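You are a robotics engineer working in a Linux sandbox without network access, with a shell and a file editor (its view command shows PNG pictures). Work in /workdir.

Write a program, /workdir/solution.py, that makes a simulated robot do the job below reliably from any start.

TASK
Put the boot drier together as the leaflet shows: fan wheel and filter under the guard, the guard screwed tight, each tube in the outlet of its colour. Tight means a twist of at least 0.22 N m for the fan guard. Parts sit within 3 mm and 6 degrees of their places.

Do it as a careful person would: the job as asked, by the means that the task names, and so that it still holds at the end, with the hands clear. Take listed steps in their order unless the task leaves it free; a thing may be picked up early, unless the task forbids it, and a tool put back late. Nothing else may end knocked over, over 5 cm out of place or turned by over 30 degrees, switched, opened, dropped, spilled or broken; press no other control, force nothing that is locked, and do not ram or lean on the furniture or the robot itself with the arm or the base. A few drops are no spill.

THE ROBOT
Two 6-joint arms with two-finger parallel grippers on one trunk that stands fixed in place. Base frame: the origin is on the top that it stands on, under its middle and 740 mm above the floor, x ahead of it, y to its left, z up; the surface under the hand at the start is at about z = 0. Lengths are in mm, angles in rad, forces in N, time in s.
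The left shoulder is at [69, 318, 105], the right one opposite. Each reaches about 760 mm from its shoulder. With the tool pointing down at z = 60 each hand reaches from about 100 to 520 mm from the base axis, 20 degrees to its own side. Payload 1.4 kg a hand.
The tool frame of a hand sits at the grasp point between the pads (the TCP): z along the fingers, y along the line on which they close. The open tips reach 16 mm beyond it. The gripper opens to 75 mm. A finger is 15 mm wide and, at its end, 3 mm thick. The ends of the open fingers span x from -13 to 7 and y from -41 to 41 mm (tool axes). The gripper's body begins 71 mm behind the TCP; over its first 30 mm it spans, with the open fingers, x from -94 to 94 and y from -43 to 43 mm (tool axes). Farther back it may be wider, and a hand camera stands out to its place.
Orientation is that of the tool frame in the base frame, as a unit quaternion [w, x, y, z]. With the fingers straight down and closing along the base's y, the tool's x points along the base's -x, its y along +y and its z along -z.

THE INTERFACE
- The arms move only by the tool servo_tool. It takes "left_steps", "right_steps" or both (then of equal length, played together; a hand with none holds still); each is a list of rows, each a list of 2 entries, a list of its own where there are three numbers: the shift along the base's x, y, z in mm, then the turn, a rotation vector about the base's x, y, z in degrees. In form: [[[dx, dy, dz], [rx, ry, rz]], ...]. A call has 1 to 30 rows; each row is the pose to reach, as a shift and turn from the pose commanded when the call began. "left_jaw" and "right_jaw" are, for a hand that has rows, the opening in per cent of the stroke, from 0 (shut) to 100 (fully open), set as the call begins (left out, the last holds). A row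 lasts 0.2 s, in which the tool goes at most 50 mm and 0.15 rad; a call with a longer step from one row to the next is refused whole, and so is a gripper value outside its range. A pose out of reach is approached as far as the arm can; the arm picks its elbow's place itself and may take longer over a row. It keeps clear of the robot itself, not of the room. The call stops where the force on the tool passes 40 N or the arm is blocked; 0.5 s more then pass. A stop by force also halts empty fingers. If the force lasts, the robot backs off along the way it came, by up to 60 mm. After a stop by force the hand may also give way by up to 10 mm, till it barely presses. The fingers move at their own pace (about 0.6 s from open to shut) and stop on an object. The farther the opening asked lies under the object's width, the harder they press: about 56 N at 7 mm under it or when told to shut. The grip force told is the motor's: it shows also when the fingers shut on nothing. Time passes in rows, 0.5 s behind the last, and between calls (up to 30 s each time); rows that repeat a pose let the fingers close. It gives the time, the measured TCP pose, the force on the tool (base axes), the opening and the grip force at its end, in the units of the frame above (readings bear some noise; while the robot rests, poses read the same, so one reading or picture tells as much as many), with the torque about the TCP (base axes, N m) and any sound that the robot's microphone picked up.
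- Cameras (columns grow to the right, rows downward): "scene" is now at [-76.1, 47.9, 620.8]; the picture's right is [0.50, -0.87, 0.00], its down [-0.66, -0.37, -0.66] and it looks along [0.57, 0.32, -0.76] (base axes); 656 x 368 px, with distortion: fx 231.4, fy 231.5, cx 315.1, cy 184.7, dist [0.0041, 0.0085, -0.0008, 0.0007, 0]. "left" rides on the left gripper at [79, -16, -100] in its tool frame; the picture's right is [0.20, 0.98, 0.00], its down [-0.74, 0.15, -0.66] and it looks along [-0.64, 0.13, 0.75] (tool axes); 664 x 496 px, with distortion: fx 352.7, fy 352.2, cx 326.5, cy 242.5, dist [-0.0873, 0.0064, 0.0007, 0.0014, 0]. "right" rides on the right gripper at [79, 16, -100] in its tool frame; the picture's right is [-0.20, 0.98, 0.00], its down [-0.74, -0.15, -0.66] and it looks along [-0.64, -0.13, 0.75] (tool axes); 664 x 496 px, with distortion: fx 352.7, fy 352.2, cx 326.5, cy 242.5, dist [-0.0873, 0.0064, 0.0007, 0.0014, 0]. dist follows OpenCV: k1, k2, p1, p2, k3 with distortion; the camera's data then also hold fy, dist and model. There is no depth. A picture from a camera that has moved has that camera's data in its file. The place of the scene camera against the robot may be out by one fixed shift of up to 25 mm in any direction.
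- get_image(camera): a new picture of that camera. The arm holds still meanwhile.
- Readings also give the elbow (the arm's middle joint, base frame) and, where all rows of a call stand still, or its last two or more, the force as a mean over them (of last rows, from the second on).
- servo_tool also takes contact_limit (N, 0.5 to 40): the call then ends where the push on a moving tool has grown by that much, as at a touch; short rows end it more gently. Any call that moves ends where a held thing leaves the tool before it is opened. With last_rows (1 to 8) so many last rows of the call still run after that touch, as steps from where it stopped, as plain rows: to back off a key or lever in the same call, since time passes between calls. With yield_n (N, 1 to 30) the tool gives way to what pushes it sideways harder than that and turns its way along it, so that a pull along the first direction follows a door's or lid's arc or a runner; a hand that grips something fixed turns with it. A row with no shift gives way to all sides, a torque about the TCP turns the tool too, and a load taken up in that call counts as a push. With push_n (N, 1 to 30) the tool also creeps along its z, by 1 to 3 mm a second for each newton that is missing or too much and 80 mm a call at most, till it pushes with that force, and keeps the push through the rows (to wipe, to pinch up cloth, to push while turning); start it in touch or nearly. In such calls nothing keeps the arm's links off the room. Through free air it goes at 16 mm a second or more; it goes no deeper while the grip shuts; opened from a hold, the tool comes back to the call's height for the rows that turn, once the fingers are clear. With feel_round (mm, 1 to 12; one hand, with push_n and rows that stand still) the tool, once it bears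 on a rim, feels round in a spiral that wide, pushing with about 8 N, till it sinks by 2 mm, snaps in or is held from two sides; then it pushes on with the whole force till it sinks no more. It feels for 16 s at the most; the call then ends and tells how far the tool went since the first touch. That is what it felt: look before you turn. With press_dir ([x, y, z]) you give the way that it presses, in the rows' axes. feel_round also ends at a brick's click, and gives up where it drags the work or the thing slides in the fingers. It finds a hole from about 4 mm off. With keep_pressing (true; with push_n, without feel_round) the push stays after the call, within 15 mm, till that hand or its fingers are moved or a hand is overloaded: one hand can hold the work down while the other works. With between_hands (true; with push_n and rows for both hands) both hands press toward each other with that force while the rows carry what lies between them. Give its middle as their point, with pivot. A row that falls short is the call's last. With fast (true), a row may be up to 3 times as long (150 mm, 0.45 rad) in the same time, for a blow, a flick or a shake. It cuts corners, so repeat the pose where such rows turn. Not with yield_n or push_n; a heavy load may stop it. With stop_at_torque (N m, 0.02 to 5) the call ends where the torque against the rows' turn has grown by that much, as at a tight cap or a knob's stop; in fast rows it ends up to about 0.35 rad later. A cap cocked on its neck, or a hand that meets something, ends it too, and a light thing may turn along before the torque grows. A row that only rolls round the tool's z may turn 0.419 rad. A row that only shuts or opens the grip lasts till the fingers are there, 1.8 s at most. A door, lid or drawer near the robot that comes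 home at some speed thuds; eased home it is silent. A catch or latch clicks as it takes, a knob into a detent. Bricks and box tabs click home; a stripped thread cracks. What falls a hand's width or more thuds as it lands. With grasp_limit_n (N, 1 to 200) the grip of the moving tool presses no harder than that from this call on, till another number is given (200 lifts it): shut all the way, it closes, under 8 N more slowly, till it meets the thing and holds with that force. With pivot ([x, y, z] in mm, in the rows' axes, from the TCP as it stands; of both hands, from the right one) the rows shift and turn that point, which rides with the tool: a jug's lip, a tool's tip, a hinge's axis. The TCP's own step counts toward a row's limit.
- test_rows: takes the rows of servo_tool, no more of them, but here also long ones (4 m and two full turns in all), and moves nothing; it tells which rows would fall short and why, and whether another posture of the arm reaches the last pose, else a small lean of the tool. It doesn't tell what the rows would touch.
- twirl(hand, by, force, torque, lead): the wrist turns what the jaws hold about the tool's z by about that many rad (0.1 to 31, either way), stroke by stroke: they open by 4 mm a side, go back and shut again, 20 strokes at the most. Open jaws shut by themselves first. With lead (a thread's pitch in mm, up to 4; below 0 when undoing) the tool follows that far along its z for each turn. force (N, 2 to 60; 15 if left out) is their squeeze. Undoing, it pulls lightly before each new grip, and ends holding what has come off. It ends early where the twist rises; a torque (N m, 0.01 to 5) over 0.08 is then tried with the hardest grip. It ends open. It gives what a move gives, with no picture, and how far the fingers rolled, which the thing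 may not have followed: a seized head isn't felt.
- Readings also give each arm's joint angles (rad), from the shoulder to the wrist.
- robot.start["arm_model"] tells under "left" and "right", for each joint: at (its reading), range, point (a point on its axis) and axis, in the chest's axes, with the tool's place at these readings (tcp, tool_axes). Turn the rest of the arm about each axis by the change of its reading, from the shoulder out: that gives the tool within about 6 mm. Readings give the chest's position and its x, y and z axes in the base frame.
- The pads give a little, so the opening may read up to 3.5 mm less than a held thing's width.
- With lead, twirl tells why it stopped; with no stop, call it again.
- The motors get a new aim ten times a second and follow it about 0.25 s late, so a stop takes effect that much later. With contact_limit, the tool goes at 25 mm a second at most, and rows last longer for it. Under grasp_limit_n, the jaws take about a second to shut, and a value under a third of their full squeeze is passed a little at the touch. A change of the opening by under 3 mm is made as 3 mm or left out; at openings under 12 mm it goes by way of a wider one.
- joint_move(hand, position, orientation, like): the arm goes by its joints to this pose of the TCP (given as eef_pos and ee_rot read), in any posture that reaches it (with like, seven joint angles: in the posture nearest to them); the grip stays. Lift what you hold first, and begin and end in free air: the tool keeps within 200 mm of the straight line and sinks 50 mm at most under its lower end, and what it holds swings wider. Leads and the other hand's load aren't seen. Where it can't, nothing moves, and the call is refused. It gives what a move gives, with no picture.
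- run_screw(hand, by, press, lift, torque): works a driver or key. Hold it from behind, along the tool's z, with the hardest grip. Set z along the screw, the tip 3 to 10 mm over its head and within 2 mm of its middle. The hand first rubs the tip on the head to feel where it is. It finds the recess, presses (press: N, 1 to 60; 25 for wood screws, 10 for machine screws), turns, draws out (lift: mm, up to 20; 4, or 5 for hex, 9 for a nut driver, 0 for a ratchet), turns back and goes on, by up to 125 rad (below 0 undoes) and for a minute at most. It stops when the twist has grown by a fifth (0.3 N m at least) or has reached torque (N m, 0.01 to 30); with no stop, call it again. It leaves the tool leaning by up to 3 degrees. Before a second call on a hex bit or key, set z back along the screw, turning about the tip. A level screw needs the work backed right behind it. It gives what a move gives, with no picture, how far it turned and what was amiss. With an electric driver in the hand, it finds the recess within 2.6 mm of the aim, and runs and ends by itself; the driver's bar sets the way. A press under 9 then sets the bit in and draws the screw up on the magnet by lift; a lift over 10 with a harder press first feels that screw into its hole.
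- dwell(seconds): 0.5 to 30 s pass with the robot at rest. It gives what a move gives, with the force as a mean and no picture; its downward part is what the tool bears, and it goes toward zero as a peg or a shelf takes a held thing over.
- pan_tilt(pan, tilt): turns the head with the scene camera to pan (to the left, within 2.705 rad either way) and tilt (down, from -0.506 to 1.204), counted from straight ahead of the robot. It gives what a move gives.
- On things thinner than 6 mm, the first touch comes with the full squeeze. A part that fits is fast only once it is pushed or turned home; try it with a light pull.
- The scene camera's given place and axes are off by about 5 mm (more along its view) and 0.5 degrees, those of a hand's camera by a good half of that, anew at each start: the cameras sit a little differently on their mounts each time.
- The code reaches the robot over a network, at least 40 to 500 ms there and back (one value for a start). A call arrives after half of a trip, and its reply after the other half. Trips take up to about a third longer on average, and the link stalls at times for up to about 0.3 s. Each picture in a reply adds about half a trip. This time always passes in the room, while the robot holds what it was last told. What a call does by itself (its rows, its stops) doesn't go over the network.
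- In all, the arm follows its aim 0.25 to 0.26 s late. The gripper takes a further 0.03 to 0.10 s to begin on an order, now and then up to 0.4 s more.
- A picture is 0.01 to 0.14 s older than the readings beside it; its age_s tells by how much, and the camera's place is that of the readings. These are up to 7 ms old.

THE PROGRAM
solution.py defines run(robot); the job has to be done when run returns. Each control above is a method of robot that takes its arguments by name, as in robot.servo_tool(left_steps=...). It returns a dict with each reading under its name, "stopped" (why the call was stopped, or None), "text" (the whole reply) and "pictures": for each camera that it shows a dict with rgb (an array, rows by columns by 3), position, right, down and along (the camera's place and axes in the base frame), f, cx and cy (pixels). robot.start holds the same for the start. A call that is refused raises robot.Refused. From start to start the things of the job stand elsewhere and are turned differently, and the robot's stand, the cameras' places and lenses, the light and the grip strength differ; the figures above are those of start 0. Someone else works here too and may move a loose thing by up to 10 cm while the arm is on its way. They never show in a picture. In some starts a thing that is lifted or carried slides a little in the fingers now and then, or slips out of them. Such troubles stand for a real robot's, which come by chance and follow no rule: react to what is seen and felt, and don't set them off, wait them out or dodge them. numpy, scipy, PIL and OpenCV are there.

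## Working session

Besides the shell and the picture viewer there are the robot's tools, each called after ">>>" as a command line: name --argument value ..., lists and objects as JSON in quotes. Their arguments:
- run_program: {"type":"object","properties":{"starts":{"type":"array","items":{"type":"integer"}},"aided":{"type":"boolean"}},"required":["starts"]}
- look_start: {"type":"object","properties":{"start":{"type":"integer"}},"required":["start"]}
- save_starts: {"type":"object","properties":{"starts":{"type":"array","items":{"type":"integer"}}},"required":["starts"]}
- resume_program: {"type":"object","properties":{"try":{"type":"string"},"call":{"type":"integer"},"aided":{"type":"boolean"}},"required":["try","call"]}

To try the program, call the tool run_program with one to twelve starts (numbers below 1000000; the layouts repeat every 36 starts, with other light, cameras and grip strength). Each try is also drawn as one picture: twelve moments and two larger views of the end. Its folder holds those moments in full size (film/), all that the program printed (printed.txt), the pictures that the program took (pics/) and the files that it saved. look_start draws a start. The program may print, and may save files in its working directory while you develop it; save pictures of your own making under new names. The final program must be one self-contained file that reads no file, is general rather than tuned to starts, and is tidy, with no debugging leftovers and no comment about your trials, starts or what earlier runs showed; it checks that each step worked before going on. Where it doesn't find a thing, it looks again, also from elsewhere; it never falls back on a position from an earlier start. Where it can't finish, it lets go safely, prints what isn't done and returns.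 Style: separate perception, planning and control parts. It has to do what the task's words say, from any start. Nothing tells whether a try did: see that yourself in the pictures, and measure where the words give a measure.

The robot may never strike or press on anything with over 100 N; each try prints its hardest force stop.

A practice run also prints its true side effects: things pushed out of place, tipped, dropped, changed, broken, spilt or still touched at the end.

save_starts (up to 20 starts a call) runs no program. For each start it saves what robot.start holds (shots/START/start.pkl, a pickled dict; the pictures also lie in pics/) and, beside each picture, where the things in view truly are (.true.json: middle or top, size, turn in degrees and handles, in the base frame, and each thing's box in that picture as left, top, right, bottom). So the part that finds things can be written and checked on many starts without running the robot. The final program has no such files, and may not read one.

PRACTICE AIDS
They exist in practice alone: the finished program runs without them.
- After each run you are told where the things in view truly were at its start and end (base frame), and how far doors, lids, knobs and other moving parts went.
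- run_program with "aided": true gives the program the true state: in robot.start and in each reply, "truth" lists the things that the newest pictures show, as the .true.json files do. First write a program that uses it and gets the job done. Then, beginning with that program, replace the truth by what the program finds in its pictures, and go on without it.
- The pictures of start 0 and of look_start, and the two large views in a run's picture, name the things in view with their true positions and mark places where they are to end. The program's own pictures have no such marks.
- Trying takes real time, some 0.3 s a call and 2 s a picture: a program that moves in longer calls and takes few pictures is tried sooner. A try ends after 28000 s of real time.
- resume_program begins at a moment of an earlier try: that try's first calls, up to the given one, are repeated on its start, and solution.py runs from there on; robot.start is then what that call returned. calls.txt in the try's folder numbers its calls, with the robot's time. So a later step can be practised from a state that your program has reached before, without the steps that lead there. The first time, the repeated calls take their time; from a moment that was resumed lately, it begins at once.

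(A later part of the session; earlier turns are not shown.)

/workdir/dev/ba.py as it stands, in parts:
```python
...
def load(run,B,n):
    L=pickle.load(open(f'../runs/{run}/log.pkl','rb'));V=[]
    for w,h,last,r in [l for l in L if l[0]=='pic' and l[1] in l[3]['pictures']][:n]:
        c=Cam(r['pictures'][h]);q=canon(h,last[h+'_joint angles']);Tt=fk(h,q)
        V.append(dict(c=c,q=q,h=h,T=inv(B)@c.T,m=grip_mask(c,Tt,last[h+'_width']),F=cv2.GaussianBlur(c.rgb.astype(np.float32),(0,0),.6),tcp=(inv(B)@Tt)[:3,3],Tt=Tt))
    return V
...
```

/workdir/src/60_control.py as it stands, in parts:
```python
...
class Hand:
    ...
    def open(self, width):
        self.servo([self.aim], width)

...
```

```bash
cd /workdir && awk '/^252 /,/^262 /' runs/023_start121/notes.txt | cut -c1-330; echo ...; awk '/^333 /,/^356 /' runs/023_start121/notes.txt | cut -c1-330; cat runs/023_start85/printed.txt runs/023_start121/printed.txt; ls runs/023_start85
```

```text
252 pic left
    freer False 0 0
    cam [0. 0. 0.] [0. 0. 0.] blba:0.2 gltu:0.3 botu:0.6 gltu:0.7
253 servo 17r [ -1.8 -27.8  -8.9] {'left_jaw': 100.0} t 402.50 p [593.6, 249.7, 130.3] F [9.3, -1.3, 3.4] Tz 0.01 w 74.80 g 0.00 
255 pic left
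    cam [-2.7  1.9 -5. ] [-0.1  0.3  0.5] blba:1.6[ 3.  -0.3 -0. ] gltu:1.6 botu:1.5 botu:1.7 chpo:1.5[ 2.  -0.1  0.3] gltu:1.7[ 2.6 -0.5  0.8]
  placed [0.6 0.6 0.8] 0.92 T[-3.  -0.1  0.1] 0
== glove tube cost 1.27 tilt 65.00 h 51.69
256 servo 22r [165.9 193.  -10.5] {'left_jaw': 63.73} t 409.00 p [750.3, 437.0, 141.2] F [-3.7, -1.3, -4.9] Tz 0.06 w 47.80 g 0.10 stopped in row 18 (left hand): the force on the tool passed its limit at 40 N (the readings are from after the stop); the commanded pose is now the measured one
!! MISHAP stopped in row 18 (left hand): the force on the tool passed its limit at 40 N (the readings are from after the stop); the commanded pose is now the measured one
257 servo 1r [0. 0. 0.]  t 409.80 p [749.1, 435.2, 133.9] F [-10.8, -2.4, -6.0] Tz 0.02 w 47.80 g 0.10 
258 servo 1r [0. 0. 0.] {'left_jaw': 77.07} t 410.80 p [748.7, 434.6, 133.4] F [-19.8, -4.1, -8.5] Tz 0.01 w 57.90 g 0.00 
== glove tube cost 1.27 tilt 65.00 h 51.69
259 servo 3r [-10.7   4.6  -9.5] {'left_jaw': 63.73} t 412.30 p [744.3, 439.3, 147.4] F [9.3, 2.6, 0.6] Tz 0.01 w 47.50 g 0.10 
261 pic left
    freer True 0 0
263 pic left
    cam [ 0.1 -0.7  1.3] [-0.1  0.1 -0.1] gltu:1.6[-0.6  1.7 -0. ] botu:1.8[-0.1  2.   0. ]
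264 servo 2r [  3.3   7.  -17.9]  t 416.50 p [746.4, 445.6, 152.9] F [-1.8, -0.4, 0.5] Tz -0.02 w 47.50 g 0.00 
265 servo 2r [ 18.4   5.2 -19.9] {'contact_limit': 20} t 418.20 p [765.3, 450.7, 128.4] F [-6.8, -1.7, -1.5] Tz -0.04 w 47.50 g 0.30 
267 pic left
    cam [-1.8 -0.2  1.8] [-0.1 -0.  -0.2] gltu:1.8 botu:1.8
268 servo 1r [ 2.7  0.7 -1.7]  t 420.50 p [767.9, 451.1, 127.7] F [-2.5, -0.5, 0.3] Tz 0.01 w 47.50 g 0.00 
269 servo 3r [ -3.    1.7 -20.8]  t 421.70 p [764.9, 454.1, 93.3] F [7.9, 1.1, 0.9] Tz -0.02 w 47.50 g 0.10 
270 servo 3r [-0.6 -0.3  2.1]  t 422.90 p [763.4, 453.9, 96.6] F [2.2, 0.6, -0.1] Tz -0.02 w 47.50 g 0.10 
271 servo 1r [0. 0. 0.] {'grasp_limit_n': 40, 'left_jaw': 0.0} t 424.80 p [763.5, 454.1, 98.4] F [3.2, -0.3, -0.7] Tz 0.01 w 28.90 g 33.60 
272 servo 8r [ 1.9 -0.8 44.2]  t 427.00 p [766.1, 453.4, 146.0] F [-1.3, -0.8, -0.9] Tz -0.01 w 28.90 g 34.30 
274 pic left
    slack 1 [0.95, 0.96]
    held True [-2.4  0.4 -1. ] [-0.5  0.6  0.1]
    cam [ 1.2  0.4 -0.7] [ 0.2 -0.1  0.1] botu:1.6
275 servo 29r [-390.9 -381.8   35.5]  t 435.20 p [375.5, 71.2, 186.9] F [0.4, 0.0, 0.8] Tz 0.00 w 28.90 g 34.40 
277 pic left
    slack 1 [0.98, 0.89]
    held True [-0.  -0.2  0.3] [ 0.3 -0.5 -0. ]
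    cam [ 0.  -0.1  1. ] [ 0.2  0.7 -0. ] blba:2.3[-3.5  1.1 -0. ]
278 servo 1r [ -6.2   2.2 -12.3]  t 437.60 p [369.0, 74.1, 170.6] F [3.9, -1.5, 0.8] Tz -0.04 w 28.90 g 33.70 
279 servo 3r [ -2.1   1.4 -11.1]  t 438.80 p [366.5, 75.6, 160.9] F [0.0, 0.3, 0.2] Tz -0.02 w 28.90 g 34.30 
280 servo 3r [-0.6  0.3 -4.2]  t 440.00 p [365.6, 76.2, 157.2] F [-0.7, -0.2, -0.2] Tz 0.01 w 28.90 g 34.00 
282 pic left
    slack 1 [0.92, 0.91]
    held True [ 0.2  0.  -0.4] [-0.1  0.5  0.1]
    cam [-0.6  0.3 -0.7] [-0.3  0.  -0.2] blba:1.8 chpo:1.7
  entry 8.00 [-0.5  0.   0.9] 26.19
283 servo 22r [-8.   5.4 -9.1]  t 446.60 p [360.4, 78.9, 154.1] F [0.1, -1.5, 0.0] Tz 0.00 w 28.90 g 34.50 
  sw 21.38
284 servo 30r [0. 0. 0.]  t 453.20 p [359.7, 79.7, 153.9] F [-0.6, -1.1, -0.3] Tz -0.02 w 28.90 g 34.10 
  STIRRED 21.17 T[ 1.2 -0.9 20.1] 2
!! MISHAP the glove tube stays on the rim
285 servo 5r [ 3.  -1.6 24. ]  t 454.80 p [361.1, 80.2, 167.0] F [-1.0, -0.4, -0.9] Tz 0.00 w 28.90 g 34.30 
286 servo 3r [-2.6  1.8  9.5]  t 456.10 p [358.3, 81.4, 181.3] F [-1.4, 0.0, 0.8] Tz -0.01 w 28.90 g 33.70 
288 pic left
    slack 1 [0.94, 0.99]
    held True [-0.2 -0.1  0.6] [ 0.  -0.8 -0.1]
    cam [-0.  -0.  -0.1] [-0. -0.  0.] chpo:1.7
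289 servo 1r [  0.6   0.1 -10.6]  t 458.40 p [359.1, 81.3, 170.5] F [-2.2, 0.1, -1.5] Tz 0.01 w 28.90 g 33.70 
290 servo 3r [-1.7  1.3 -8.7]  t 459.60 p [358.0, 82.3, 162.9] F [-0.9, -0.9, 1.7] Tz 0.04 w 28.90 g 34.30 
291 servo 3r [-1.1  0.5 -3.3]  t 460.80 p [356.3, 83.4, 159.7] F [-0.4, 0.2, -0.5] Tz 0.01 w 28.90 g 34.60 
  entry 8.00 [ 0.2 -0.  -1. ] 25.97
292 servo 22r [  2.4  -2.  -16.4]  t 465.80 p [361.0, 78.4, 152.2] F [0.5, -0.9, -0.7] Tz -0.05 w 28.90 g 33.60 
  sw 19.67
293 servo 30r [0. 0. 0.]  t 472.40 p [361.9, 79.0, 149.3] F [0.1, -1.8, -1.2] Tz 0.04 w 28.90 g 34.00 
  STIRRED 16.94 T[ 2.6 -1.3 16.1] 1
294 servo 14r [ 3.6 -2.6 -3.6]  t 475.80 p [361.5, 78.2, 135.6] F [1.9, -0.9, -2.6] Tz 0.00 w 28.90 g 33.80 
  pr 2.78 T[ 2.6 -1.3  1.1] 2
295 servo 30r [0. 0. 0.]  t 482.40 p [361.7, 78.7, 137.8] F [-0.3, 0.0, 0.0] Tz 0.01 w 28.90 g 33.90 
296 servo 10r [0. 0. 0.]  t 485.00 p [363.0, 79.0, 136.9] F [0.1, -1.1, 1.1] Tz 0.00 w 28.90 g 33.40 
  pr 4.01 T[ 3.6 -2.3  3.1] 3
297 servo 30r [0. 0. 0.]  t 491.60 p [362.1, 79.6, 137.7] F [-3.0, 1.1, -0.5] Tz 0.04 w 28.90 g 34.10 
298 servo 1r [0. 0. 0.] {'left_jaw': 58.53} t 492.90 p [361.2, 78.5, 137.3] F [-0.1, 0.6, -0.7] Tz 0.03 w 43.80 g 0.10 
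299 servo 5r [-17.1  12.3  31.4]  t 494.50 p [344.9, 91.2, 166.8] F [0.3, -0.4, -1.5] Tz 0.02 w 43.80 g 0.00 
300 servo 11r [ 20.3 -21.   -5.9] {'left_jaw': 100.0} t 497.30 p [365.2, 69.8, 165.8] F [-2.1, 2.0, -1.5] Tz -0.01 w 74.80 g 0.10 
302 pic left
    cam [ 0.1 -0.6  1.1] [ 0.4  0.1 -0.1] blba:1.8 aifi:1.1 fagu:1.1 chpo:1.8 gltu:1.5 gltu:1.4[-2.1  1.2 -2.6]
  placed [ 0.3 -0.9 -2.6] 1.65 T[ 4.9 -3.   0.1] 0
== boot tube cost 0.73 tilt 55.00 h 67.29
303 servo 24r [349.1 282.2 -14.6] {'left_jaw': 63.73} t 505.70 p [717.6, 349.0, 149.4] F [9.6, 1.1, 1.4] Tz -0.02 w 47.80 g 0.10 
305 pic left
    cam [ 0.2 -0.2 -0.2] [-0.   0.1  0. ] botu:1.8 botu:1.8
306 servo 1r [  4.7   0.6 -10.9]  t 508.00 p [718.1, 351.5, 141.7] F [-3.1, -0.4, -0.8] Tz 0.02 w 47.80 g 0.10 
307 servo 2r [ 16.7  -1.7 -22. ] {'contact_limit': 20} t 509.70 p [735.2, 350.8, 119.9] F [-4.3, -0.8, -0.8] Tz 0.00 w 47.80 g 0.10 
309 pic left
    cam [-0.7  1.5  0.9] [-0.  -0.1 -0.1] botu:1.7
310 servo 1r [ 1.6 -1.8 -1. ]  t 512.00 p [737.1, 349.5, 119.3] F [-10.3, -2.4, -1.1] Tz 0.00 w 47.80 g 0.10 
311 servo 3r [ 0.2 -0.7 -6.4]  t 513.20 p [737.2, 349.0, 110.7] F [1.3, 1.1, 0.4] Tz -0.01 w 47.80 g 0.10 
312 servo 1r [0. 0. 0.] {'grasp_limit_n': 40, 'left_jaw': 0.0} t 514.60 p [737.7, 350.1, 110.6] F [-8.1, -1.0, -0.1] Tz -0.04 w 28.60 g 38.20 
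313 servo 6r [-0.1  2.6 31.3]  t 516.40 p [736.0, 349.6, 140.4] F [-7.5, -0.7, -1.9] Tz -0.05 w 28.60 g 38.00 
315 pic left
    slack 1 [1.0, 0.96]
    held True [-1.8 -1.4  1.7] [ 3.5 -1.5  0.9]
    cam [-0.7 -0.1 -0.4] [-0.   0.2  0. ] botu:1.8
316 servo 18r [-199.5 -115.6   35.3]  t 522.30 p [540.3, 235.7, 179.0] F [3.7, -0.5, 1.5] Tz 0.00 w 28.10 g 35.50 
318 pic left
    slack 1 [1.0, 0.96]
    held True [ 0.2  0.9 -0.8] [-2.9  0.5 -0.9]
    cam [0.8 1.1 0.7] [ 0.  -0.  -0.1] blba:1.7 botu:1.7 chpo:1.8 gltu:1.5
319 servo 1r [-2.2 -1.5 -8.7]  t 525.00 p [535.2, 233.7, 163.8] F [1.1, -0.6, -0.1] Tz -0.03 w 28.10 g 35.00 
320 servo 3r [ 1.8 -0.5 -0.2]  t 526.20 p [535.5, 234.2, 163.8] F [-0.4, 0.4, 0.2] Tz -0.01 w 28.10 g 35.20 
  entry 8.00 [-0.7 -0.   0.7] 24.74
321 servo 22r [-17.6   2.9 -24.2]  t 531.20 p [528.3, 235.6, 153.5] F [3.3, -1.4, 1.0] Tz -0.02 w 28.10 g 34.70 
  sw 10.85
322 servo 12r [ 4.7 -0.8 -3.5]  t 534.20 p [527.8, 236.3, 144.5] F [-0.4, 0.4, -1.0] Tz 0.03 w 28.10 g 34.70 
  pr 1.42 T[1.1 0.6 0.1] 0
323 servo 1r [0. 0. 0.] {'left_jaw': 57.47} t 535.20 p [527.1, 235.4, 143.2] F [-0.7, 0.0, -0.1] Tz -0.06 w 43.20 g 0.00 
324 servo 5r [-15.9   4.   30.6]  t 536.80 p [509.6, 239.1, 167.5] F [1.0, 0.1, -1.4] Tz -0.02 w 43.20 g 0.10 
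325 servo 8r [ 5.7 -8.5 -0.4] {'left_jaw': 100.0} t 539.00 p [514.1, 233.6, 168.9] F [-8.1, 0.6, -3.9] Tz 0.05 w 75.00 g 0.10 
327 pic left
    cam [ 0.3 -0.5  1.6] [ 0.3  0.3 -0.1] blba:1.9 aifi:1.5 fagu:0.5 chpo:1.7 gltu:1.2 botu:1.7[-0.2 -0.6  1.9]
  placed [0.5 0.  1.9] 0.28 T[1.  0.9 0.1] 0
== boot tube cost 1.60 tilt 70.00 h 79.71
328 servo 20r [248.2 143.1 -13.5] {'left_jaw': 63.73} t 546.40 p [764.0, 372.5, 151.6] F [11.7, 0.6, -0.5] Tz 0.00 w 48.00 g 0.00 
330 pic left
    cam [-0.  -0.5  0.1] [-0.1 -0.1 -0. ] botu:1.8
331 servo 1r [ 9.1  3.4 -6.6]  t 548.70 p [770.7, 376.2, 155.1] F [-7.5, -2.1, -0.1] Tz 0.04 w 48.00 g 0.10 
332 servo 2r [ 20.7   1.8 -18.3] {'contact_limit': 20} t 550.40 p [791.8, 378.0, 129.9] F [-8.8, -0.8, -1.3] Tz -0.01 w 48.00 g 0.10 
334 pic left
    freer True 0 0.74
336 pic left
    freer False 0.59 1.00
    cam [-8.  -0.9  0.3] [-0.1  0.2  0. ] botu:1.8
337 servo 1r [8.2 1.  0.6]  t 554.30 p [799.0, 379.2, 121.4] F [-25.3, -2.8, -4.9] Tz 0.00 w 48.00 g 0.00 
338 servo 3r [2.1 0.7 4.9]  t 555.20 p [792.9, 378.4, 103.4] F [-8.3, -0.8, -2.1] Tz -0.08 w 48.00 g 0.00 stopped in row 2 (left hand): the force on the tool passed its limit at 40 N (the readings are from after the stop); the commanded pose is now the measured one
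!! MISHAP stopped in row 2 (left hand): the force on the tool passed its limit at 40 N (the readings are from after the stop); the commanded pose is now the measured one
339 servo 1r [0. 0. 0.]  t 556.00 p [789.0, 376.3, 86.4] F [-30.7, -3.9, -5.6] Tz -0.01 w 48.00 g 0.00 
340 servo 1r [0. 0. 0.] {'left_jaw': 77.33} t 557.00 p [789.8, 376.3, 86.6] F [-22.8, -2.1, -4.8] Tz 0.00 w 58.00 g 0.00 
341 servo 2r [-2.8 -1.9  8.3]  t 557.90 p [790.1, 375.4, 87.0] F [9.1, 1.0, -0.9] Tz 0.04 w 58.00 g 0.20 stopped in row 2 (left hand): the force on the tool passed its limit at 40 N (the readings are from after the stop); the commanded pose is now the measured one
!! MISHAP stopped in row 2 (left hand): the force on the tool passed its limit at 40 N (the readings are from after the stop); the commanded pose is now the measured one
342 servo 1r [0. 0. 0.]  t 558.70 p [787.2, 375.4, 62.3] F [13.5, 1.7, -1.6] Tz 0.01 w 58.00 g 0.10 
343 servo 1r [0. 0. 0.] {'left_jaw': 90.67} t 559.70 p [790.5, 375.4, 84.6] F [6.0, 1.7, -0.7] Tz -0.04 w 68.00 g 0.10 
344 servo 4r [ 0.7  0.2 22.7]  t 561.50 p [784.4, 375.1, 96.1] F [4.6, -0.4, 0.8] Tz -0.01 w 68.00 g 0.10 stopped in row 4 (left hand): the force on the tool passed its limit at 40 N (the readings are from after the stop); the commanded pose is now the measured one
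!! MISHAP stopped in row 4 (left hand): the force on the tool passed its limit at 40 N (the readings are from after the stop); the commanded pose is now the measured one
345 servo 1r [0. 0. 0.]  t 562.20 p [783.8, 375.3, 77.8] F [7.9, 1.5, -1.3] Tz -0.04 w 68.00 g 0.10 
346 servo 1r [0. 0. 0.] {'left_jaw': 100.0} t 563.20 p [783.5, 375.4, 78.3] F [3.4, 1.2, -1.3] Tz 0.00 w 75.00 g 0.10 
347 servo 2r [-2.4  0.3  8.1]  t 564.30 p [784.6, 375.8, 111.2] F [9.3, 0.9, 1.3] Tz 0.02 w 75.00 g 0.10 
== boot tube cost 1.72 tilt 75.00 h 79.29
348 servo 4r [-15.1   1.7  49.3] {'left_jaw': 63.73} t 566.60 p [770.3, 376.6, 163.5] F [8.1, 0.9, 1.3] Tz 0.02 w 46.50 g 0.00 
350 pic left
    cam [0.8 0.1 0.2] [ 0.  -0.1  0. ] botu:1.8[-4.1 -0.8 -0. ]
351 servo 1r [  0.3  -0.5 -10.9]  t 568.90 p [769.2, 375.9, 152.4] F [2.3, 0.6, -0.5] Tz 0.05 w 46.50 g 0.00 
352 servo 2r [ 21.9   1.8 -17. ] {'contact_limit': 20} t 570.60 p [789.7, 378.1, 138.5] F [-9.5, -1.1, -1.7] Tz 0.01 w 46.50 g 0.00 
354 pic left
    cam [-1.1  0.3  1.6] [-0.   0.  -0.1] botu:1.8
355 servo 1r [ 1.5 -0.2 -1.5]  t 573.00 p [791.5, 378.1, 137.4] F [-4.5, 0.3, 0.0] Tz 0.01 w 46.50 g 0.00 
356 servo 3r [-0.4 -0.1 -7. ]  t 574.20 p [791.1, 377.8, 128.3] F [2.8, -0.2, 0.5] Tz -0.01 w 46.50 g 0.10 
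357 servo 1r [0. 0. 0.] {'grasp_limit_n': 40, 'left_jaw': 0.0} t 576.30 p [790.8, 378.0, 127.9] F [-2.7, 0.0, -0.6] Tz 0.03 w 29.10 g 34.60 
358 servo 6r [-0.2  0.3 31.7]  t 578.10 p [790.4, 378.1, 150.5] F [-1.6, -0.4, -1.5] Tz 0.04 w 29.10 g 35.00 
360 pic left
    slack 1 [1.0, 0.95]
    held True [-0.9  0.2  1.7] [-0.8 -1.2  0.1]
    cam [0. 0. 0.] [0. 0. 0.] 
361 servo 27r [-372.2 -256.7   36.7]  t 585.90 p [420.0, 121.5, 200.4] F [0.6, -0.5, 1.9] Tz 0.01 w 28.90 g 33.30 
363 pic left
    slack 1 [0.98, 0.88]
    held True [ 0.9 -0.2 -1.1] [ 0.5  1.  -0. ]
    cam [0.  0.1 0.3] [ 0.2 -0.  -0. ] aifi:0.7 botu:1.7[ 0.   1.8 -0. ]
364 servo 1r [-3.8  1.3 -6.6]  t 588.40 p [414.4, 122.7, 184.2] F [0.0, -1.2, 1.2] Tz 0.07 w 28.90 g 33.80 
365 servo 3r [ 1.8 -0.4  0.7]  t 589.60 p [414.8, 122.5, 184.2] F [-1.7, 0.4, -0.5] Tz 0.02 w 28.90 g 33.30 
  entry 8.00 [-0.4  0.   0.9] 23.54
366 servo 22r [-17.    7.4 -27.7]  t 594.60 p [404.4, 127.5, 175.8] F [2.6, -1.7, 1.0] Tz 0.04 w 28.90 g 33.80 
  sw 12.43
367 servo 13r [ 2.9 -1.5 -2.1]  t 597.80 p [404.6, 127.9, 164.1] F [-4.6, 0.1, -1.5] Tz 0.06 w 28.90 g 33.40 
  pr 0.29 T[ 4.2 -2.7  0.1] 0
368 servo 1r [0. 0. 0.] {'left_jaw': 58.53} t 598.80 p [403.6, 127.7, 161.5] F [-0.6, 0.2, -0.6] Tz 0.02 w 43.90 g 0.00 
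369 servo 5r [-20.2   9.8  22.9]  t 600.40 p [384.6, 137.1, 185.6] F [1.4, -1.1, 0.9] Tz -0.01 w 43.90 g 0.10 
370 servo 12r [ 29.5 -20.2 -13.7] {'left_jaw': 100.0} t 603.60 p [413.4, 119.3, 169.1] F [-7.7, 3.4, -4.4] Tz 0.06 w 74.90 g 0.00 
372 pic left
    cam [ 0.3 -0.5  1.1] [ 0.4  0.3 -0. ] blba:1.9 aifi:1.1 fagu:0.9 chpo:1.5 chpo:1.8 gltu:1.2 gltu:1.4[-1.4  0.2  0.5] botu:1.6 botu:1.7[-0.8 -0.4  1.5]
  placed [-0.1  0.1  1.5] 0.24 T[ 5.2 -2.4  0.1] 0
373 servo 20r [-315.3  -38.2  -24.2] {'left_jaw': 100.0} t 611.10 p [96.9, 79.5, 144.3] F [0.1, -1.2, 0.8] Tz -0.01 w 74.90 g 0.00 
375 pic left
    cam [-2.  -2.6  0.8] [0.5 0.6 0.3] blba:1.9[ 1.6 -0.1 -0. ] glno:1.5[ 3.   4.2 -0. ] glno:1.3[ 1.3  5.  -0. ] bono:1.5[ 1.7  3.9 -0.1] bono:1.6[ 0.9  4.5 -0.1] chpo:1.7[ 2.1 -1.1 -0. ] gltu:1.5[ 2.5 -0.8  1.2]
== glove nozzle cost 0.52 tilt 30.00 h 42.06
376 servo 13r [-20.7 -63.7 -33.6] {'left_jaw': 66.67} t 619.40 p [78.1, 16.2, 111.8] F [-2.0, -2.3, 2.0] Tz 0.03 w 50.10 g 0.10 
378 pic left
    cam [-0.1  0.2 -1.1] [ 0.1  0.3 -0. ] glno:1.6 glno:1.6 bono:1.6 bono:1.6
379 servo 1r [  0.3  -4.5 -10.6]  t 621.90 p [77.3, 12.9, 101.0] F [-1.1, -0.7, 1.4] Tz -0.01 w 50.10 g 0.10 
380 servo 2r [  0.8  -9.5 -26. ] {'contact_limit': 20} t 623.50 p [77.6, 1.7, 74.8] F [-0.1, -0.3, 1.0] Tz 0.00 w 50.10 g 0.10 
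382 pic left
    cam [ 0.1  0.7 -0.2] [-0.1  0.1 -0. ] glno:1.7 glno:1.7 bono:1.6
383 servo 3r [ 0.1 -0.2 -1. ]  t 626.40 p [78.0, 1.5, 74.1] F [0.7, -0.1, 1.7] Tz 0.01 w 50.10 g 0.10 
384 servo 1r [0. 0. 0.] {'grasp_limit_n': 40, 'left_jaw': 0.0} t 628.30 p [77.9, 2.2, 72.4] F [0.2, 0.4, 0.4] Tz 0.02 w 30.70 g 34.90 
385 servo 4r [ 0.1  0.2 23.7]  t 629.70 p [78.2, 3.4, 92.7] F [0.7, 0.0, -0.5] Tz -0.01 w 30.70 g 34.70 
387 pic left
    slack 1 [0.95, 0.58]
    held True [-1.2  0.3 -0.1] [-0.8 -1.2 -0.2]
    cam [-0.4 -0.2 -0.4] [0.  0.1 0. ] glno:1.7 bono:1.5 bono:1.7
388 servo 17r [236.9  -6.9 163.8]  t 636.00 p [312.2, -4.9, 258.3] F [-3.7, 3.1, -4.8] Tz 0.01 w 30.70 g 33.90 
389 servo 17r [268.7 289.  -71.4]  t 640.00 p [583.5, 282.5, 185.7] F [2.1, -1.1, 1.5] Tz 0.01 w 30.70 g 34.10 
391 pic left
    slack 1 [0.96, 0.84]
    held True [-0.2 -0.   0.1] [ 0.  -0.4 -0.1]
    cam [ 1.2 -1.4  0. ] [ 0.3 -0.3  0.1] gltu:1.5 botu:1.8
392 servo 1r [-3.1  0.9 -6.6]  t 642.40 p [580.6, 283.1, 180.2] F [4.1, 0.3, 2.0] Tz 0.01 w 30.70 g 34.00 
393 servo 3r [0.2 1.  0.6]  t 643.60 p [580.8, 284.0, 179.1] F [1.3, -0.4, 0.5] Tz -0.04 w 30.70 g 34.60 
  entry 8.00 [ 0.8 -0.  -0.6] 18.12
394 servo 22r [ -1.6  -0.4 -26. ]  t 648.60 p [581.7, 284.2, 161.9] F [-2.2, 0.2, 0.6] Tz -0.02 w 30.70 g 34.50 
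  sw 4.11
395 servo 10r [ 2.6 -0.5 -2.7]  t 651.30 p [583.4, 284.4, 161.0] F [6.1, 0.1, 4.4] Tz 0.00 w 30.70 g 34.20 
  pr 2.37 T[-0.6  0.9  0.4] 1
396 servo 1r [0. 0. 0.] {'left_jaw': 60.93} t 652.30 p [580.7, 284.3, 157.5] F [-2.5, 0.0, -0.6] Tz 0.01 w 45.80 g 0.00 
397 servo 5r [-10.5  -0.7  33. ]  t 653.90 p [572.3, 282.7, 188.9] F [8.0, -0.4, 3.8] Tz -0.02 w 45.80 g 0.10 
398 servo 3r [-20.7  -3.1  19.4] {'left_jaw': 100.0} t 655.30 p [550.8, 282.2, 207.9] F [-8.2, 0.9, -5.3] Tz 0.08 w 74.80 g 0.00 
400 pic left
    cam [ 0.2 -0.1 -0.1] [ 0.1  0.3 -0. ] blba:1.9 gltu:1.6[ 1.  -2.5  0. ] botu:1.8[ 0.5 -1.9 -0. ] glno:1.7[ 0.1 -2.7  0.4]
  placed [ 0.8 -0.4  0.4] 0.26 T[-2.6  2.3  0.4] 0
== glove nozzle cost 0.34 tilt 20.00 h 42.58
401 servo 28r [-431.4 -215.  -100.7] {'left_jaw': 66.67} t 664.40 p [118.5, 65.8, 106.1] F [1.2, -2.7, 1.9] Tz -0.04 w 49.70 g 0.00 
403 pic left
    cam [ 0.9 -0.3  0.1] [ 0.3  0.6 -0.5] blba:1.3 glno:1.7 bono:1.6 bono:1.6 gltu:1.8[ 1.9 -1.4  0.4]
404 servo 1r [  2.5  -1.4 -11.3]  t 667.10 p [120.9, 64.8, 95.5] F [-1.6, 0.2, 1.6] Tz 0.03 w 49.70 g 0.10 
405 servo 2r [  1.5  -6.2 -27.1] {'contact_limit': 20} t 668.80 p [122.4, 59.3, 69.1] F [0.2, 0.7, 0.6] Tz -0.02 w 49.70 g 0.20 
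407 pic left
    cam [ 0.4  0.8 -0.3] [-0.1 -0.  -0. ] blba:1.4 glno:1.7 bono:1.7
408 servo 3r [ 0.3 -1.  -1.2]  t 671.70 p [122.1, 58.7, 67.3] F [-0.2, 0.7, 0.9] Tz -0.02 w 49.70 g 0.10 
409 servo 3r [ 0.5 -0.6  0.1]  t 672.90 p [122.9, 58.6, 66.4] F [0.1, 0.0, 0.0] Tz 0.01 w 49.70 g 0.00 
410 servo 1r [0. 0. 0.] {'grasp_limit_n': 40, 'left_jaw': 0.0} t 674.50 p [122.7, 58.7, 65.8] F [0.1, 1.2, -0.4] Tz 0.02 w 30.70 g 37.20 
411 servo 4r [-0.8  1.9 23.6]  t 676.00 p [122.9, 59.3, 87.0] F [0.7, -0.7, -1.8] Tz -0.01 w 30.70 g 37.20 
413 pic left
    slack 1 [0.95, 0.72]
    held True [-1.3 -0.3 -1. ] [ 0.7 -1.2  0.2]
    cam [ 0.9 -0.1 -0.1] [ 0.3  0.1 -0.2] blba:1.5 gltu:1.6
414 servo 19r [258.8   4.6  86.7]  t 682.20 p [381.7, 63.7, 178.4] F [0.3, 0.2, 1.2] Tz -0.02 w 30.70 g 36.90 
416 pic left
    slack 1 [0.95, 0.87]
    held True [-0.2  0.   0.2] [-0.  -0.3  0.2]
    cam [ 0.8 -3.5  1.4] [ 0.2 -0.   0.2] blba:1.8 aifi:1.1 fagu:1.0 chpo:1.7[-0.8  1.5  0.1] gltu:1.7[-0.8  1.3 -0. ] botu:1.7 botu:1.7[-0.8  1.4 -0.5]
417 servo 1r [-1.6  4.8 -8. ]  t 685.20 p [379.7, 68.4, 166.9] F [-4.0, 2.7, -4.3] Tz 0.00 w 30.70 g 37.00 
  entry 8.00 [-1.  -0.   0.2] 17.95
418 servo 22r [ -4.6   2.8 -12. ]  t 690.20 p [377.5, 69.3, 156.7] F [0.0, -0.6, -0.7] Tz -0.01 w 30.70 g 37.10 
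  sw 4.03
419 servo 10r [ 1.6 -1.2 -6.9]  t 692.80 p [378.6, 68.6, 155.8] F [-1.2, 1.2, -0.6] Tz 0.01 w 30.70 g 36.90 
  pr 2.21 T[ 5.9 -0.5  0.9] 2
420 servo 1r [0. 0. 0.] {'left_jaw': 60.93} t 693.80 p [378.0, 69.3, 153.6] F [-0.4, -0.3, 0.3] Tz 0.06 w 45.80 g 0.10 
421 servo 5r [-4.1  3.  32.8]  t 695.40 p [373.0, 73.4, 179.4] F [0.3, -0.2, -0.8] Tz 0.02 w 45.80 g 0.00 
422 servo 4r [-17.5   6.   23.7] {'left_jaw': 100.0} t 696.90 p [355.6, 80.2, 204.9] F [2.5, -2.6, 0.9] Tz 0.01 w 74.80 g 0.00 
424 pic left
    cam [0.2 0.  0.6] [ 0.   0.1 -0. ] blba:1.7 aifi:1.0 fagu:0.9 chpo:1.4 chpo:1.7 gltu:1.6[-1.7 -0.1  0. ] botu:1.7 botu:1.7[-1.5 -0.3  0. ] glno:1.7[-1.1 -1.   0.2] glno:1.6[-2.7  0.2  1.5]
  placed [ 0.5 -0.9  1.5] 1.05 T[ 4.7 -0.4  0.9] 0
== boot nozzle cost 0.27 tilt 30.00 h 49.20
425 servo 19r [-206.5 -104.1  -90.3] {'left_jaw': 88.0} t 704.80 p [148.4, -24.3, 115.9] F [0.3, -1.1, 1.4] Tz 0.04 w 67.70 g 0.10 
427 pic left
    cam [-0.3  0.2 -1.1] [ 0.2  0.1 -0.1] bono:1.5 bono:1.7[ 1.5 -0.8  0. ]
428 servo 1r [ 3.4 -6.8 -8.8]  t 707.20 p [151.0, -30.8, 109.2] F [-0.2, -1.1, 1.8] Tz 0.08 w 67.70 g 0.10 
429 servo 2r [  0.6  -9.8 -26. ] {'contact_limit': 20} t 708.90 p [154.2, -41.2, 83.2] F [-0.7, 1.0, 3.0] Tz 0.05 w 67.70 g 0.10 
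431 pic left
    cam [1.  0.4 0.4] [ 0.   0.1 -0. ] bono:1.5 bono:1.6
432 servo 1r [-1.7 -0.7 -0.4]  t 711.30 p [151.6, -42.0, 82.6] F [1.0, 0.2, -0.3] Tz -0.02 w 67.70 g 0.20 
433 servo 3r [-0.3  0.2 -1.3]  t 712.50 p [151.5, -42.1, 81.0] F [0.4, 0.4, -0.3] Tz -0.05 w 67.70 g 0.00 
434 servo 1r [0. 0. 0.] {'grasp_limit_n': 40, 'left_jaw': 0.0} t 714.10 p [151.3, -41.7, 79.7] F [-0.1, 0.3, 1.3] Tz -0.02 w 47.10 g 35.70 
435 servo 5r [ 0.8  0.2 24.3]  t 715.70 p [151.8, -40.7, 100.0] F [-0.6, 0.6, -2.8] Tz -0.01 w 47.10 g 36.10 
437 pic left
    slack 1 [0.89, 0.52]
    slack 4 [0.92, 0.51]
    slack 10 [0.92, 0.51]
    held True [-0.7 -0.5 -0.4] [ 0.6 -0.1 -0. ]
    cam [-0.4 -0.1 -0.5] [-0.   0.1  0. ] bono:1.6
438 servo 28r [383.3 275.5 123. ]  t 723.90 p [535.3, 234.1, 224.1] F [4.7, -0.8, 3.9] Tz -0.06 w 47.10 g 36.10 
440 pic left
    slack 1 [0.8, 0.91]
    slack 4 [0.86, 0.92]
    slack 10 [0.86, 0.92]
    held True [-0.3 -0.   0.7] [-0.1  0.3 -0.2]
    cam [ 1.2 -1.5  0.5] [0.1 0.  0.2] gltu:1.6 botu:1.8 glno:1.7
441 servo 1r [-3.   1.8 -4.9]  t 726.50 p [532.1, 234.1, 218.5] F [3.6, -0.7, 1.4] Tz -0.03 w 47.10 g 36.10 
442 servo 3r [0.4 1.2 1.6]  t 727.60 p [532.4, 235.7, 218.7] F [0.6, 0.3, -1.2] Tz -0.02 w 47.10 g 36.60 
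  entry 8.00 [ 0.8 -0.  -0.6] 18.01
443 servo 22r [ -0.2  -0.9 -25.8]  t 732.70 p [533.9, 236.0, 199.9] F [-2.7, 0.2, -2.8] Tz 0.03 w 47.10 g 36.30 
  sw 2.71
444 servo 9r [ 2.3 -0.6 -3.5]  t 735.30 p [536.1, 234.2, 198.5] F [6.7, -0.5, 4.9] Tz 0.03 w 47.10 g 35.40 
  pr 0.33 T[ 0.9  1.9 -0.8] 0
445 servo 1r [0. 0. 0.] {'left_jaw': 82.8} t 736.30 p [534.1, 235.7, 196.1] F [-1.3, -0.4, -0.2] Tz 0.01 w 62.00 g 0.10 
446 servo 5r [-10.3   1.1  31.2]  t 737.90 p [524.8, 235.8, 224.5] F [-1.0, 0.9, -1.8] Tz 0.00 w 62.00 g 0.00 
447 servo 3r [-21.3  -1.7   7.6] {'left_jaw': 100.0} t 739.30 p [503.2, 236.8, 234.5] F [4.3, -1.0, 3.4] Tz 0.05 w 75.00 g 0.10 
449 pic left
    cam [ 0.3 -0.1  1.9] [ 0.3  0.2 -0. ] blba:1.8 chpo:1.7 gltu:1.7[ 0.3 -1.5  0. ] botu:1.8 glno:1.7[ 0.2 -1.5 -0. ] bono:1.6
  placed [ 0.4 -0.4  0.3] 0.71 T[ 1.8  3.1 -0.8] 0
== boot nozzle cost 0.04 tilt 20.00 h 49.64
450 servo 24r [-311.3 -211.6 -121.5] {'left_jaw': 88.0} t 746.70 p [192.1, 22.1, 111.0] F [0.8, -4.5, 1.5] Tz 0.08 w 65.70 g 0.00 
452 pic left
    cam [-0.2 -1.2  0.5] [ 0.3  0.3 -0.4] blba:1.5[ 1.5  0.5 -0. ] bono:1.6[-1.4 -0.9  0. ] gltu:1.6[ 2.1  0.1 -0.1] glno:1.6[ 2.4 -0.1 -0.4]
453 servo 1r [  1.2  -1.9 -10.1]  t 749.40 p [192.9, 20.3, 103.1] F [-0.3, -0.1, 1.8] Tz 0.01 w 65.70 g 0.00 
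454 servo 2r [  2.5  -6.  -27.1] {'contact_limit': 20} t 751.10 p [196.1, 14.2, 75.4] F [0.2, -1.4, 1.7] Tz 0.01 w 65.70 g 0.10 
456 pic left
    cam [ 0.  -0.3 -0.1] [0.2 0.2 0. ] blba:1.7 bono:1.7
457 servo 3r [-0.2  1.  -0.5]  t 754.10 p [195.3, 15.6, 73.6] F [-0.1, -1.0, 0.3] Tz 0.01 w 65.70 g 0.10 
458 servo 1r [0. 0. 0.] {'grasp_limit_n': 40, 'left_jaw': 0.0} t 755.70 p [195.2, 15.5, 73.5] F [0.4, -0.1, -0.2] Tz 0.01 w 46.80 g 36.90 
459 servo 4r [ 0.2 -0.7 23.9]  t 757.10 p [194.7, 16.8, 95.1] F [-0.2, 0.0, -1.2] Tz 0.00 w 46.80 g 37.40 
461 pic left
    slack 1 [0.92, 0.51]
    held True [-0.1  0.2 -0.3] [-0.3  0.2  0. ]
    cam [-0.4  0.3  0.3] [-0.1 -0.1 -0. ] blba:1.6 gltu:1.7 glno:1.5
462 servo 23r [230.9 102.  126. ]  t 764.30 p [426.0, 116.1, 220.2] F [2.5, -2.2, 2.4] Tz -0.01 w 46.80 g 37.20 
464 pic left
    slack 1 [0.91, 0.87]
    held True [ 0.  0. -0.] [-0. -0.  0.]
    cam [ 1.4 -2.5  1.3] [0.2 0.1 0. ] blba:1.9 aifi:1.0 fagu:1.1 chpo:1.6 botu:1.7 botu:1.8 glno:1.7 bono:1.6
465 servo 1r [-2.9  3.2 -4.9]  t 767.40 p [423.5, 120.0, 216.4] F [4.2, -3.2, 2.8] Tz 0.09 w 46.80 g 37.20 
  entry 8.00 [ 0.9 -0.  -0.5] 18.95
466 servo 22r [  0.5  -0.2 -20.4]  t 772.40 p [423.4, 120.1, 199.0] F [-3.3, 1.0, -2.5] Tz -0.01 w 46.80 g 36.80 
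  sw 5.74
467 servo 10r [ 1.5 -1.  -6.4]  t 775.00 p [426.4, 118.3, 194.1] F [-4.1, 1.6, -2.8] Tz 0.04 w 46.80 g 37.40 
  pr -0.05 T[ 4.7  0.4 -1.2] 0
468 servo 1r [0. 0. 0.] {'left_jaw': 82.4} t 776.00 p [425.6, 118.1, 193.4] F [0.6, -0.2, 0.6] Tz 0.01 w 61.80 g 0.00 
469 servo 5r [-5.6  2.1 31.8]  t 777.60 p [419.4, 121.8, 223.2] F [-5.1, 2.9, -4.7] Tz 0.03 w 61.80 g 0.10 
470 servo 3r [-18.3   3.5  10.7] {'left_jaw': 100.0} t 779.00 p [402.2, 126.7, 235.6] F [-5.4, 2.0, -5.4] Tz -0.01 w 74.80 g 0.00 
472 pic left
    cam [ 0.1 -0.2  0.5] [ 0.2 -0.1  0. ] blba:1.9 aifi:1.3 fagu:1.0 chpo:1.7 botu:1.6 botu:1.6 glno:1.6[-0.2 -1.6 -0.1] glno:1.5 bono:1.6 bono:1.6
  placed [-0.   0.1 -0.1] 0.91 T[ 5.8  0.1 -1.2] 0
473 servo 16r [ 57.4 169.  -86.5] {'left_jaw': 100.0} t 785.10 p [459.1, 294.9, 147.5] F [2.3, -0.8, 1.8] Tz 0.01 w 74.80 g 0.00 
475 pic left
    cam [-0.8 -0.1  0.5] [ 0.2 -0.1 -0.2] blba:1.5 aifi:1.5 fagu:1.0 chpo:1.6 gltu:1.7 glno:1.7
476 servo 17r [-128.6 -152.5    8.1] {'left_jaw': 100.0} t 791.60 p [330.5, 142.2, 154.6] F [3.1, -1.9, 0.4] Tz 0.00 w 74.80 g 0.10 
478 pic left
    cam [ 0.8 -0.5  1.6] [ 0.3  0.4 -0.2] blba:1.6 chpo:1.6 chpo:1.8 botu:1.6 glno:1.7 bono:1.6
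479 servo 17r [171.  133.   84.6] {'left_jaw': 100.0} t 797.70 p [499.7, 272.3, 242.5] F [-1.0, -0.5, -1.4] Tz 0.01 w 74.80 g 0.10 
481 pic left
    cam [ 0.5 -0.7  1.2] [ 0.1 -0.  -0.1] blba:1.5 chpo:1.7 gltu:1.7 botu:1.7 glno:1.7 bono:1.4
482 servo 17r [-147.4 -195.9  -33.6] {'left_jaw': 100.0} t 803.80 p [354.1, 78.0, 205.4] F [2.5, -2.4, 1.4] Tz 0.00 w 74.80 g 0.10 
484 pic left
    cam [ 0.4 -0.2  0.1] [ 0.1  0.1 -0. ] blba:1.7 aifi:1.2 fagu:1.1 chpo:1.4 chpo:1.7 gltu:1.7 botu:1.7 botu:1.6 glno:1.6 glno:1.6 bono:1.7 bono:1.6
485 servo 16r [149.6 156.4  24.9] {'left_jaw': 100.0} t 810.30 p [502.7, 234.2, 229.4] F [8.5, -1.5, 4.6] Tz -0.06 w 74.80 g 0.00 
487 pic left
    cam [-0.3 -0.6  0.4] [ 0.2  0.1 -0.1] blba:1.7 chpo:1.7 gltu:1.7 botu:1.7 glno:1.7 bono:1.5
488 servo 14r [-101.1 -111.1    2.7] {'left_jaw': 100.0} t 815.90 p [402.3, 124.0, 232.3] F [4.5, -1.8, 3.1] Tz -0.01 w 74.80 g 0.10 
490 pic left
    cam [ 0.4 -0.2  0.2] [ 0.1 -0.   0.2] blba:1.9 aifi:1.3 fagu:1.0 chpo:1.7 botu:1.6 botu:1.7 glno:1.7 glno:1.6 bono:1.6 bono:1.6
491 servo 8r [-71.6 115.  101.4] {'left_jaw': 100.0} t 820.40 p [329.8, 237.2, 335.6] F [1.1, 0.1, 1.6] Tz -0.02 w 74.80 g 0.10 
cpu 57.45
...
calls 470 mishaps {'charcoal pot is not where it was': 1, 'ped in row 5 (left hand): the force on the too': 1}
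calls 492 mishaps {'ped in row 18 (left hand): the force on the to': 1, 'glove tube stays on the rim': 1, 'ped in row 2 (left hand): the force on the too': 2, 'ped in row 4 (left hand): the force on the too': 1}
calls.txt
errors.pkl
film
film.png
log.pkl
notes.txt
pics
printed.txt
solution.py
```

```bash
cd /workdir && cat > dev/jq.py <<'E'
import sys,pickle,glob,numpy as np
np.set_printoptions(suppress=True,linewidth=200,precision=3)
L=pickle.load(open(glob.glob(f'/workdir/runs/{sys.argv[1]}')[0]+'/log.pkl','rb'))
for n in range(int(sys.argv[2]),int(sys.argv[3])+1):
    name,kw,r=L[n]
    if name=='get_image': continue
    h='right' if 'right' in sys.argv else 'left'
    rows=kw.get(h+'_steps')
    print(n,name[:5],len(rows) if rows else '',np.round(rows[-1][0],1) if rows else '',r[h+'_eef_pos'],r[h+'_joint angles'],'STOP' if r['stopped'] else '')
E
python dev/jq.py 023_start85 322 337; python dev/jq.py 023_start121 254 272;  python dev/jq.py 023_start121 328 347
```

```text
322 servo 21 [246.7 146.1 -22.1] [765.2, 374.3, 142.3] [-0.12, 0.935, 0.0, 0.981, -0.136, 1.51, 0.017] 
323 dwell   [763.8, 374.3, 136.6] [-0.12, 0.935, 0.0, 0.995, -0.14, 1.51, 0.017] 
325 servo 1 [ 7.8  2.7 -8.1] [769.2, 374.1, 140.1] [-0.119, 0.96, 0.0, 0.948, -0.129, 1.51, 0.019] 
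326 servo 2 [ 20.6   1.8 -18.4] [789.1, 378.5, 114.7] [-0.122, 1.108, 0.0, 0.754, -0.077, 1.508, 0.019] 
327 dwell   [789.1, 378.6, 115.2] [-0.124, 1.108, 0.0, 0.754, -0.077, 1.508, 0.019] 
329 servo 1 [ 5.  0. -0.] [796.6, 379.4, 128.1] [-0.122, 1.152, 0.0, 0.642, -0.033, 1.51, 0.019] 
330 servo 3 [ 0.2 -0.1 -8.3] [796.8, 379.6, 109.2] [-0.124, 1.175, 0.0, 0.656, -0.047, 1.508, 0.019] 
331 servo 3 [ 0.4 -0.3  3.3] [795.8, 380.0, 113.5] [-0.124, 1.164, 0.0, 0.656, -0.038, 1.508, 0.019] 
332 servo 3 [ 1.1 -0.5  1.2] [797.3, 379.1, 114.8] [-0.122, 1.175, 0.0, 0.632, -0.026, 1.508, 0.019] 
333 servo 1 [0. 0. 0.] [797.6, 379.8, 116.3] [-0.122, 1.18, 0.0, 0.618, -0.016, 1.513, 0.019] 
334 servo 5 [-1.5  1.7 28.3] [796.5, 380.0, 134.7] [-0.122, 1.155, 0.0, 0.609, -0.005, 1.515, 0.019] STOP
335 servo 1 [0. 0. 0.] [797.8, 379.5, 118.9] [-0.12, 1.183, 0.0, 0.597, 0.003, 1.515, 0.019] 
336 servo 2 [-0.3 -0.6 10. ] [794.8, 379.0, 142.0] [-0.12, 1.124, 0.0, 0.656, -0.035, 1.515, 0.021] 
337 servo 26 [-377.1 -260.6   32.1] [417.5, 119.0, 184.5] [0.461, -0.298, 0.0, 2.311, -0.096, 1.564, 0.051] 
254 dwell   [594.4, 249.3, 121.6] [0.155, 0.838, 0.0, 0.695, 1.166, 1.962, 0.857] 
256 servo 22 [165.9 193.  -10.5] [750.3, 437.0, 141.2] [-0.194, 1.07, 0.0, 0.565, 0.339, 1.6, 0.065] STOP
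257 servo 1 [0. 0. 0.] [749.1, 435.2, 133.9] [-0.19, 1.07, 0.0, 0.583, 0.339, 1.6, 0.065] 
258 servo 1 [0. 0. 0.] [748.7, 434.6, 133.4] [-0.19, 1.065, 0.0, 0.595, 0.332, 1.602, 0.065] 
259 servo 3 [-10.7   4.6  -9.5] [744.3, 439.3, 147.4] [-0.201, 0.908, 0.0, 0.946, 0.003, 1.587, 0.059] 
260 dwell   [745.2, 439.2, 156.3] [-0.201, 0.901, 0.0, 0.939, -0.002, 1.587, 0.059] 
262 dwell   [744.3, 439.3, 152.6] [-0.201, 0.901, 0.0, 0.946, -0.002, 1.587, 0.059] 
264 servo 2 [  3.3   7.  -17.9] [746.4, 445.6, 152.9] [-0.208, 0.908, 0.0, 0.951, -0.035, 1.59, 0.059] 
265 servo 2 [ 18.4   5.2 -19.9] [765.3, 450.7, 128.4] [-0.209, 1.038, 0.0, 0.803, -0.017, 1.59, 0.059] 
266 dwell   [765.2, 450.8, 128.8] [-0.209, 1.038, 0.0, 0.803, -0.017, 1.59, 0.059] 
268 servo 1 [ 2.7  0.7 -1.7] [767.9, 451.1, 127.7] [-0.209, 1.056, 0.0, 0.773, -0.007, 1.59, 0.059] 
269 servo 3 [ -3.    1.7 -20.8] [764.9, 454.1, 93.3] [-0.215, 1.073, 0.0, 0.853, -0.077, 1.588, 0.058] 
270 servo 3 [-0.6 -0.3  2.1] [763.4, 453.9, 96.6] [-0.215, 1.061, 0.0, 0.866, -0.079, 1.592, 0.059] 
271 servo 1 [0. 0. 0.] [763.5, 454.1, 98.4] [-0.215, 1.059, 0.0, 0.866, -0.077, 1.592, 0.058] 
272 servo 8 [ 1.9 -0.8 44.2] [766.1, 453.4, 146.0] [-0.213, 1.03, 0.0, 0.775, -0.005, 1.593, 0.059] 
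328 servo 20 [248.2 143.1 -13.5] [764.0, 372.5, 151.6] [-0.119, 0.923, 0.0, 0.963, -0.105, 1.511, 0.024] 
329 dwell   [763.9, 373.3, 153.0] [-0.119, 0.922, 0.0, 0.963, -0.105, 1.511, 0.024] 
331 servo 1 [ 9.1  3.4 -6.6] [770.7, 376.2, 155.1] [-0.122, 0.958, 0.0, 0.902, -0.096, 1.511, 0.016] 
332 servo 2 [ 20.7   1.8 -18.3] [791.8, 378.0, 129.9] [-0.12, 1.121, 0.0, 0.684, -0.028, 1.511, 0.017] 
333 dwell   [791.4, 378.0, 128.4] [-0.12, 1.121, 0.0, 0.686, -0.026, 1.511, 0.017] 
335 dwell   [791.4, 378.1, 128.6] [-0.12, 1.121, 0.0, 0.686, -0.026, 1.511, 0.017] 
337 servo 1 [8.2 1.  0.6] [799.0, 379.2, 121.4] [-0.12, 1.216, 0.0, 0.511, 0.068, 1.511, 0.017] 
338 servo 3 [2.1 0.7 4.9] [792.9, 378.4, 103.4] [-0.12, 1.189, 0.0, 0.599, 0.051, 1.513, 0.017] STOP
339 servo 1 [0. 0. 0.] [789.0, 376.3, 86.4] [-0.119, 1.19, 0.0, 0.634, 0.052, 1.513, 0.017] 
340 servo 1 [0. 0. 0.] [789.8, 376.3, 86.6] [-0.119, 1.196, 0.0, 0.623, 0.058, 1.513, 0.017] 
341 servo 2 [-2.8 -1.9  8.3] [790.1, 375.4, 87.0] [-0.117, 1.19, 0.0, 0.635, 0.045, 1.511, 0.016] STOP
342 servo 1 [0. 0. 0.] [787.2, 375.4, 62.3] [-0.117, 1.223, 0.0, 0.623, 0.072, 1.513, 0.016] 
343 servo 1 [0. 0. 0.] [790.5, 375.4, 84.6] [-0.117, 1.199, 0.0, 0.621, 0.054, 1.513, 0.016] 
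344 servo 4 [ 0.7  0.2 22.7] [784.4, 375.1, 96.1] [-0.119, 1.18, 0.0, 0.59, 0.136, 1.511, 0.017] STOP
345 servo 1 [0. 0. 0.] [783.8, 375.3, 77.8] [-0.119, 1.204, 0.0, 0.592, 0.138, 1.511, 0.017] 
346 servo 1 [0. 0. 0.] [783.5, 375.4, 78.3] [-0.119, 1.199, 0.0, 0.597, 0.134, 1.511, 0.019] 
347 servo 2 [-2.4  0.3  8.1] [784.6, 375.8, 111.2] [-0.12, 1.138, 0.0, 0.644, 0.084, 1.506, 0.017] 
```

```bash
cd /workdir && cat > dev/elb.py <<'E'
import sys,pickle,glob,numpy as np,collections
out=collections.defaultdict(list)
for d in sorted(glob.glob('/workdir/runs/0[12][0-9]_start*')):
    try: L=pickle.load(open(d+'/log.pkl','rb'))
    except Exception: continue
    if len(L)<300: continue
    s=int(d.split('start')[1].split('_')[0]); sh=[];st=[]
    for n,(name,kw,r) in enumerate(L):
        if name!='servo_tool' or 'refused' in r: continue
        h='left' if 'left_steps' in kw else 'right'
        e=r[h+'_joint angles'][3]
        if 'grasp_limit_n' in kw and e<0.95: sh.append(round(e,2))
        if r['stopped']: st.append((n,round(e,2),r['stopped'][28:50]))
    out[s%36].append((d.split('/')[-1],sh,st))
for k in sorted(out):
    for d,sh,st in out[k]:
        if sh or st: print(k,d,sh[-6:],st[:5])
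print(sorted(out))
E
python dev/elb.py
```

```text
0 012_start0 [0.84, 0.92, 0.81] []
0 019_start0 [0.89, 0.95] []
3 023_start39 [0.93, 0.86] []
4 020_start4 [0.85, 0.9, 0.83, 0.82] []
6 021_start42 [0.94, 0.89, 0.87, 0.88, 0.76] []
7 021_start43 [0.94] []
7 023_start43 [0.86] []
8 021_start44 [0.89, 0.94, 0.92, 0.74] []
10 021_start46 [0.91, 0.84, 0.87] []
11 021_start47 [0.86, 0.87, 0.85] []
12 023_start48 [0.92, 0.93, 0.85] []
13 021_start49 [0.9, 0.69, 0.86] []
13 023_start121 [0.89, 0.87, 0.88, 0.88] [(256, 0.56, '): the force on the to'), (338, 0.6, ': the force on the too'), (341, 0.64, ': the force on the too'), (344, 0.59, ': the force on the too')]
13 023_start85 [0.91, 0.72, 0.85, 0.62] [(334, 0.61, ': the force on the too')]
21 020_start21 [0.88] []
21 023_start57 [0.89, 0.92, 0.91] []
22 021_start58 [0.91, 0.79, 0.71] []
24 021_start60 [0.79, 0.92, 0.78, 0.83] []
25 020_start25 [0.89, 0.77, 0.85, 0.64] []
25 023_start61 [0.8, 0.85, 0.63] []
26 021_start62 [0.86] []
27 018_start27 [] [(88, 1.5, 'd): the torque grew by'), (97, 1.58, 'd): the torque grew by'), (107, 1.58, 'd): the torque grew by'), (111, 1.55, '): the torque grew by '), (115, 1.49, 'd): the torque grew by')]
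27 023_start63 [0.91, 0.9] []
30 021_start66 [0.87, 0.92, 0.84] []
32 021_start68 [0.94] []
34 021_start70 [0.72] []
34 023_start70 [0.7] []
[0, 1, 2, 3, 4, 6, 7, 8, 10, 11, 12, 13, 21, 22, 24, 25, 26, 27, 30, 32, 34]
```

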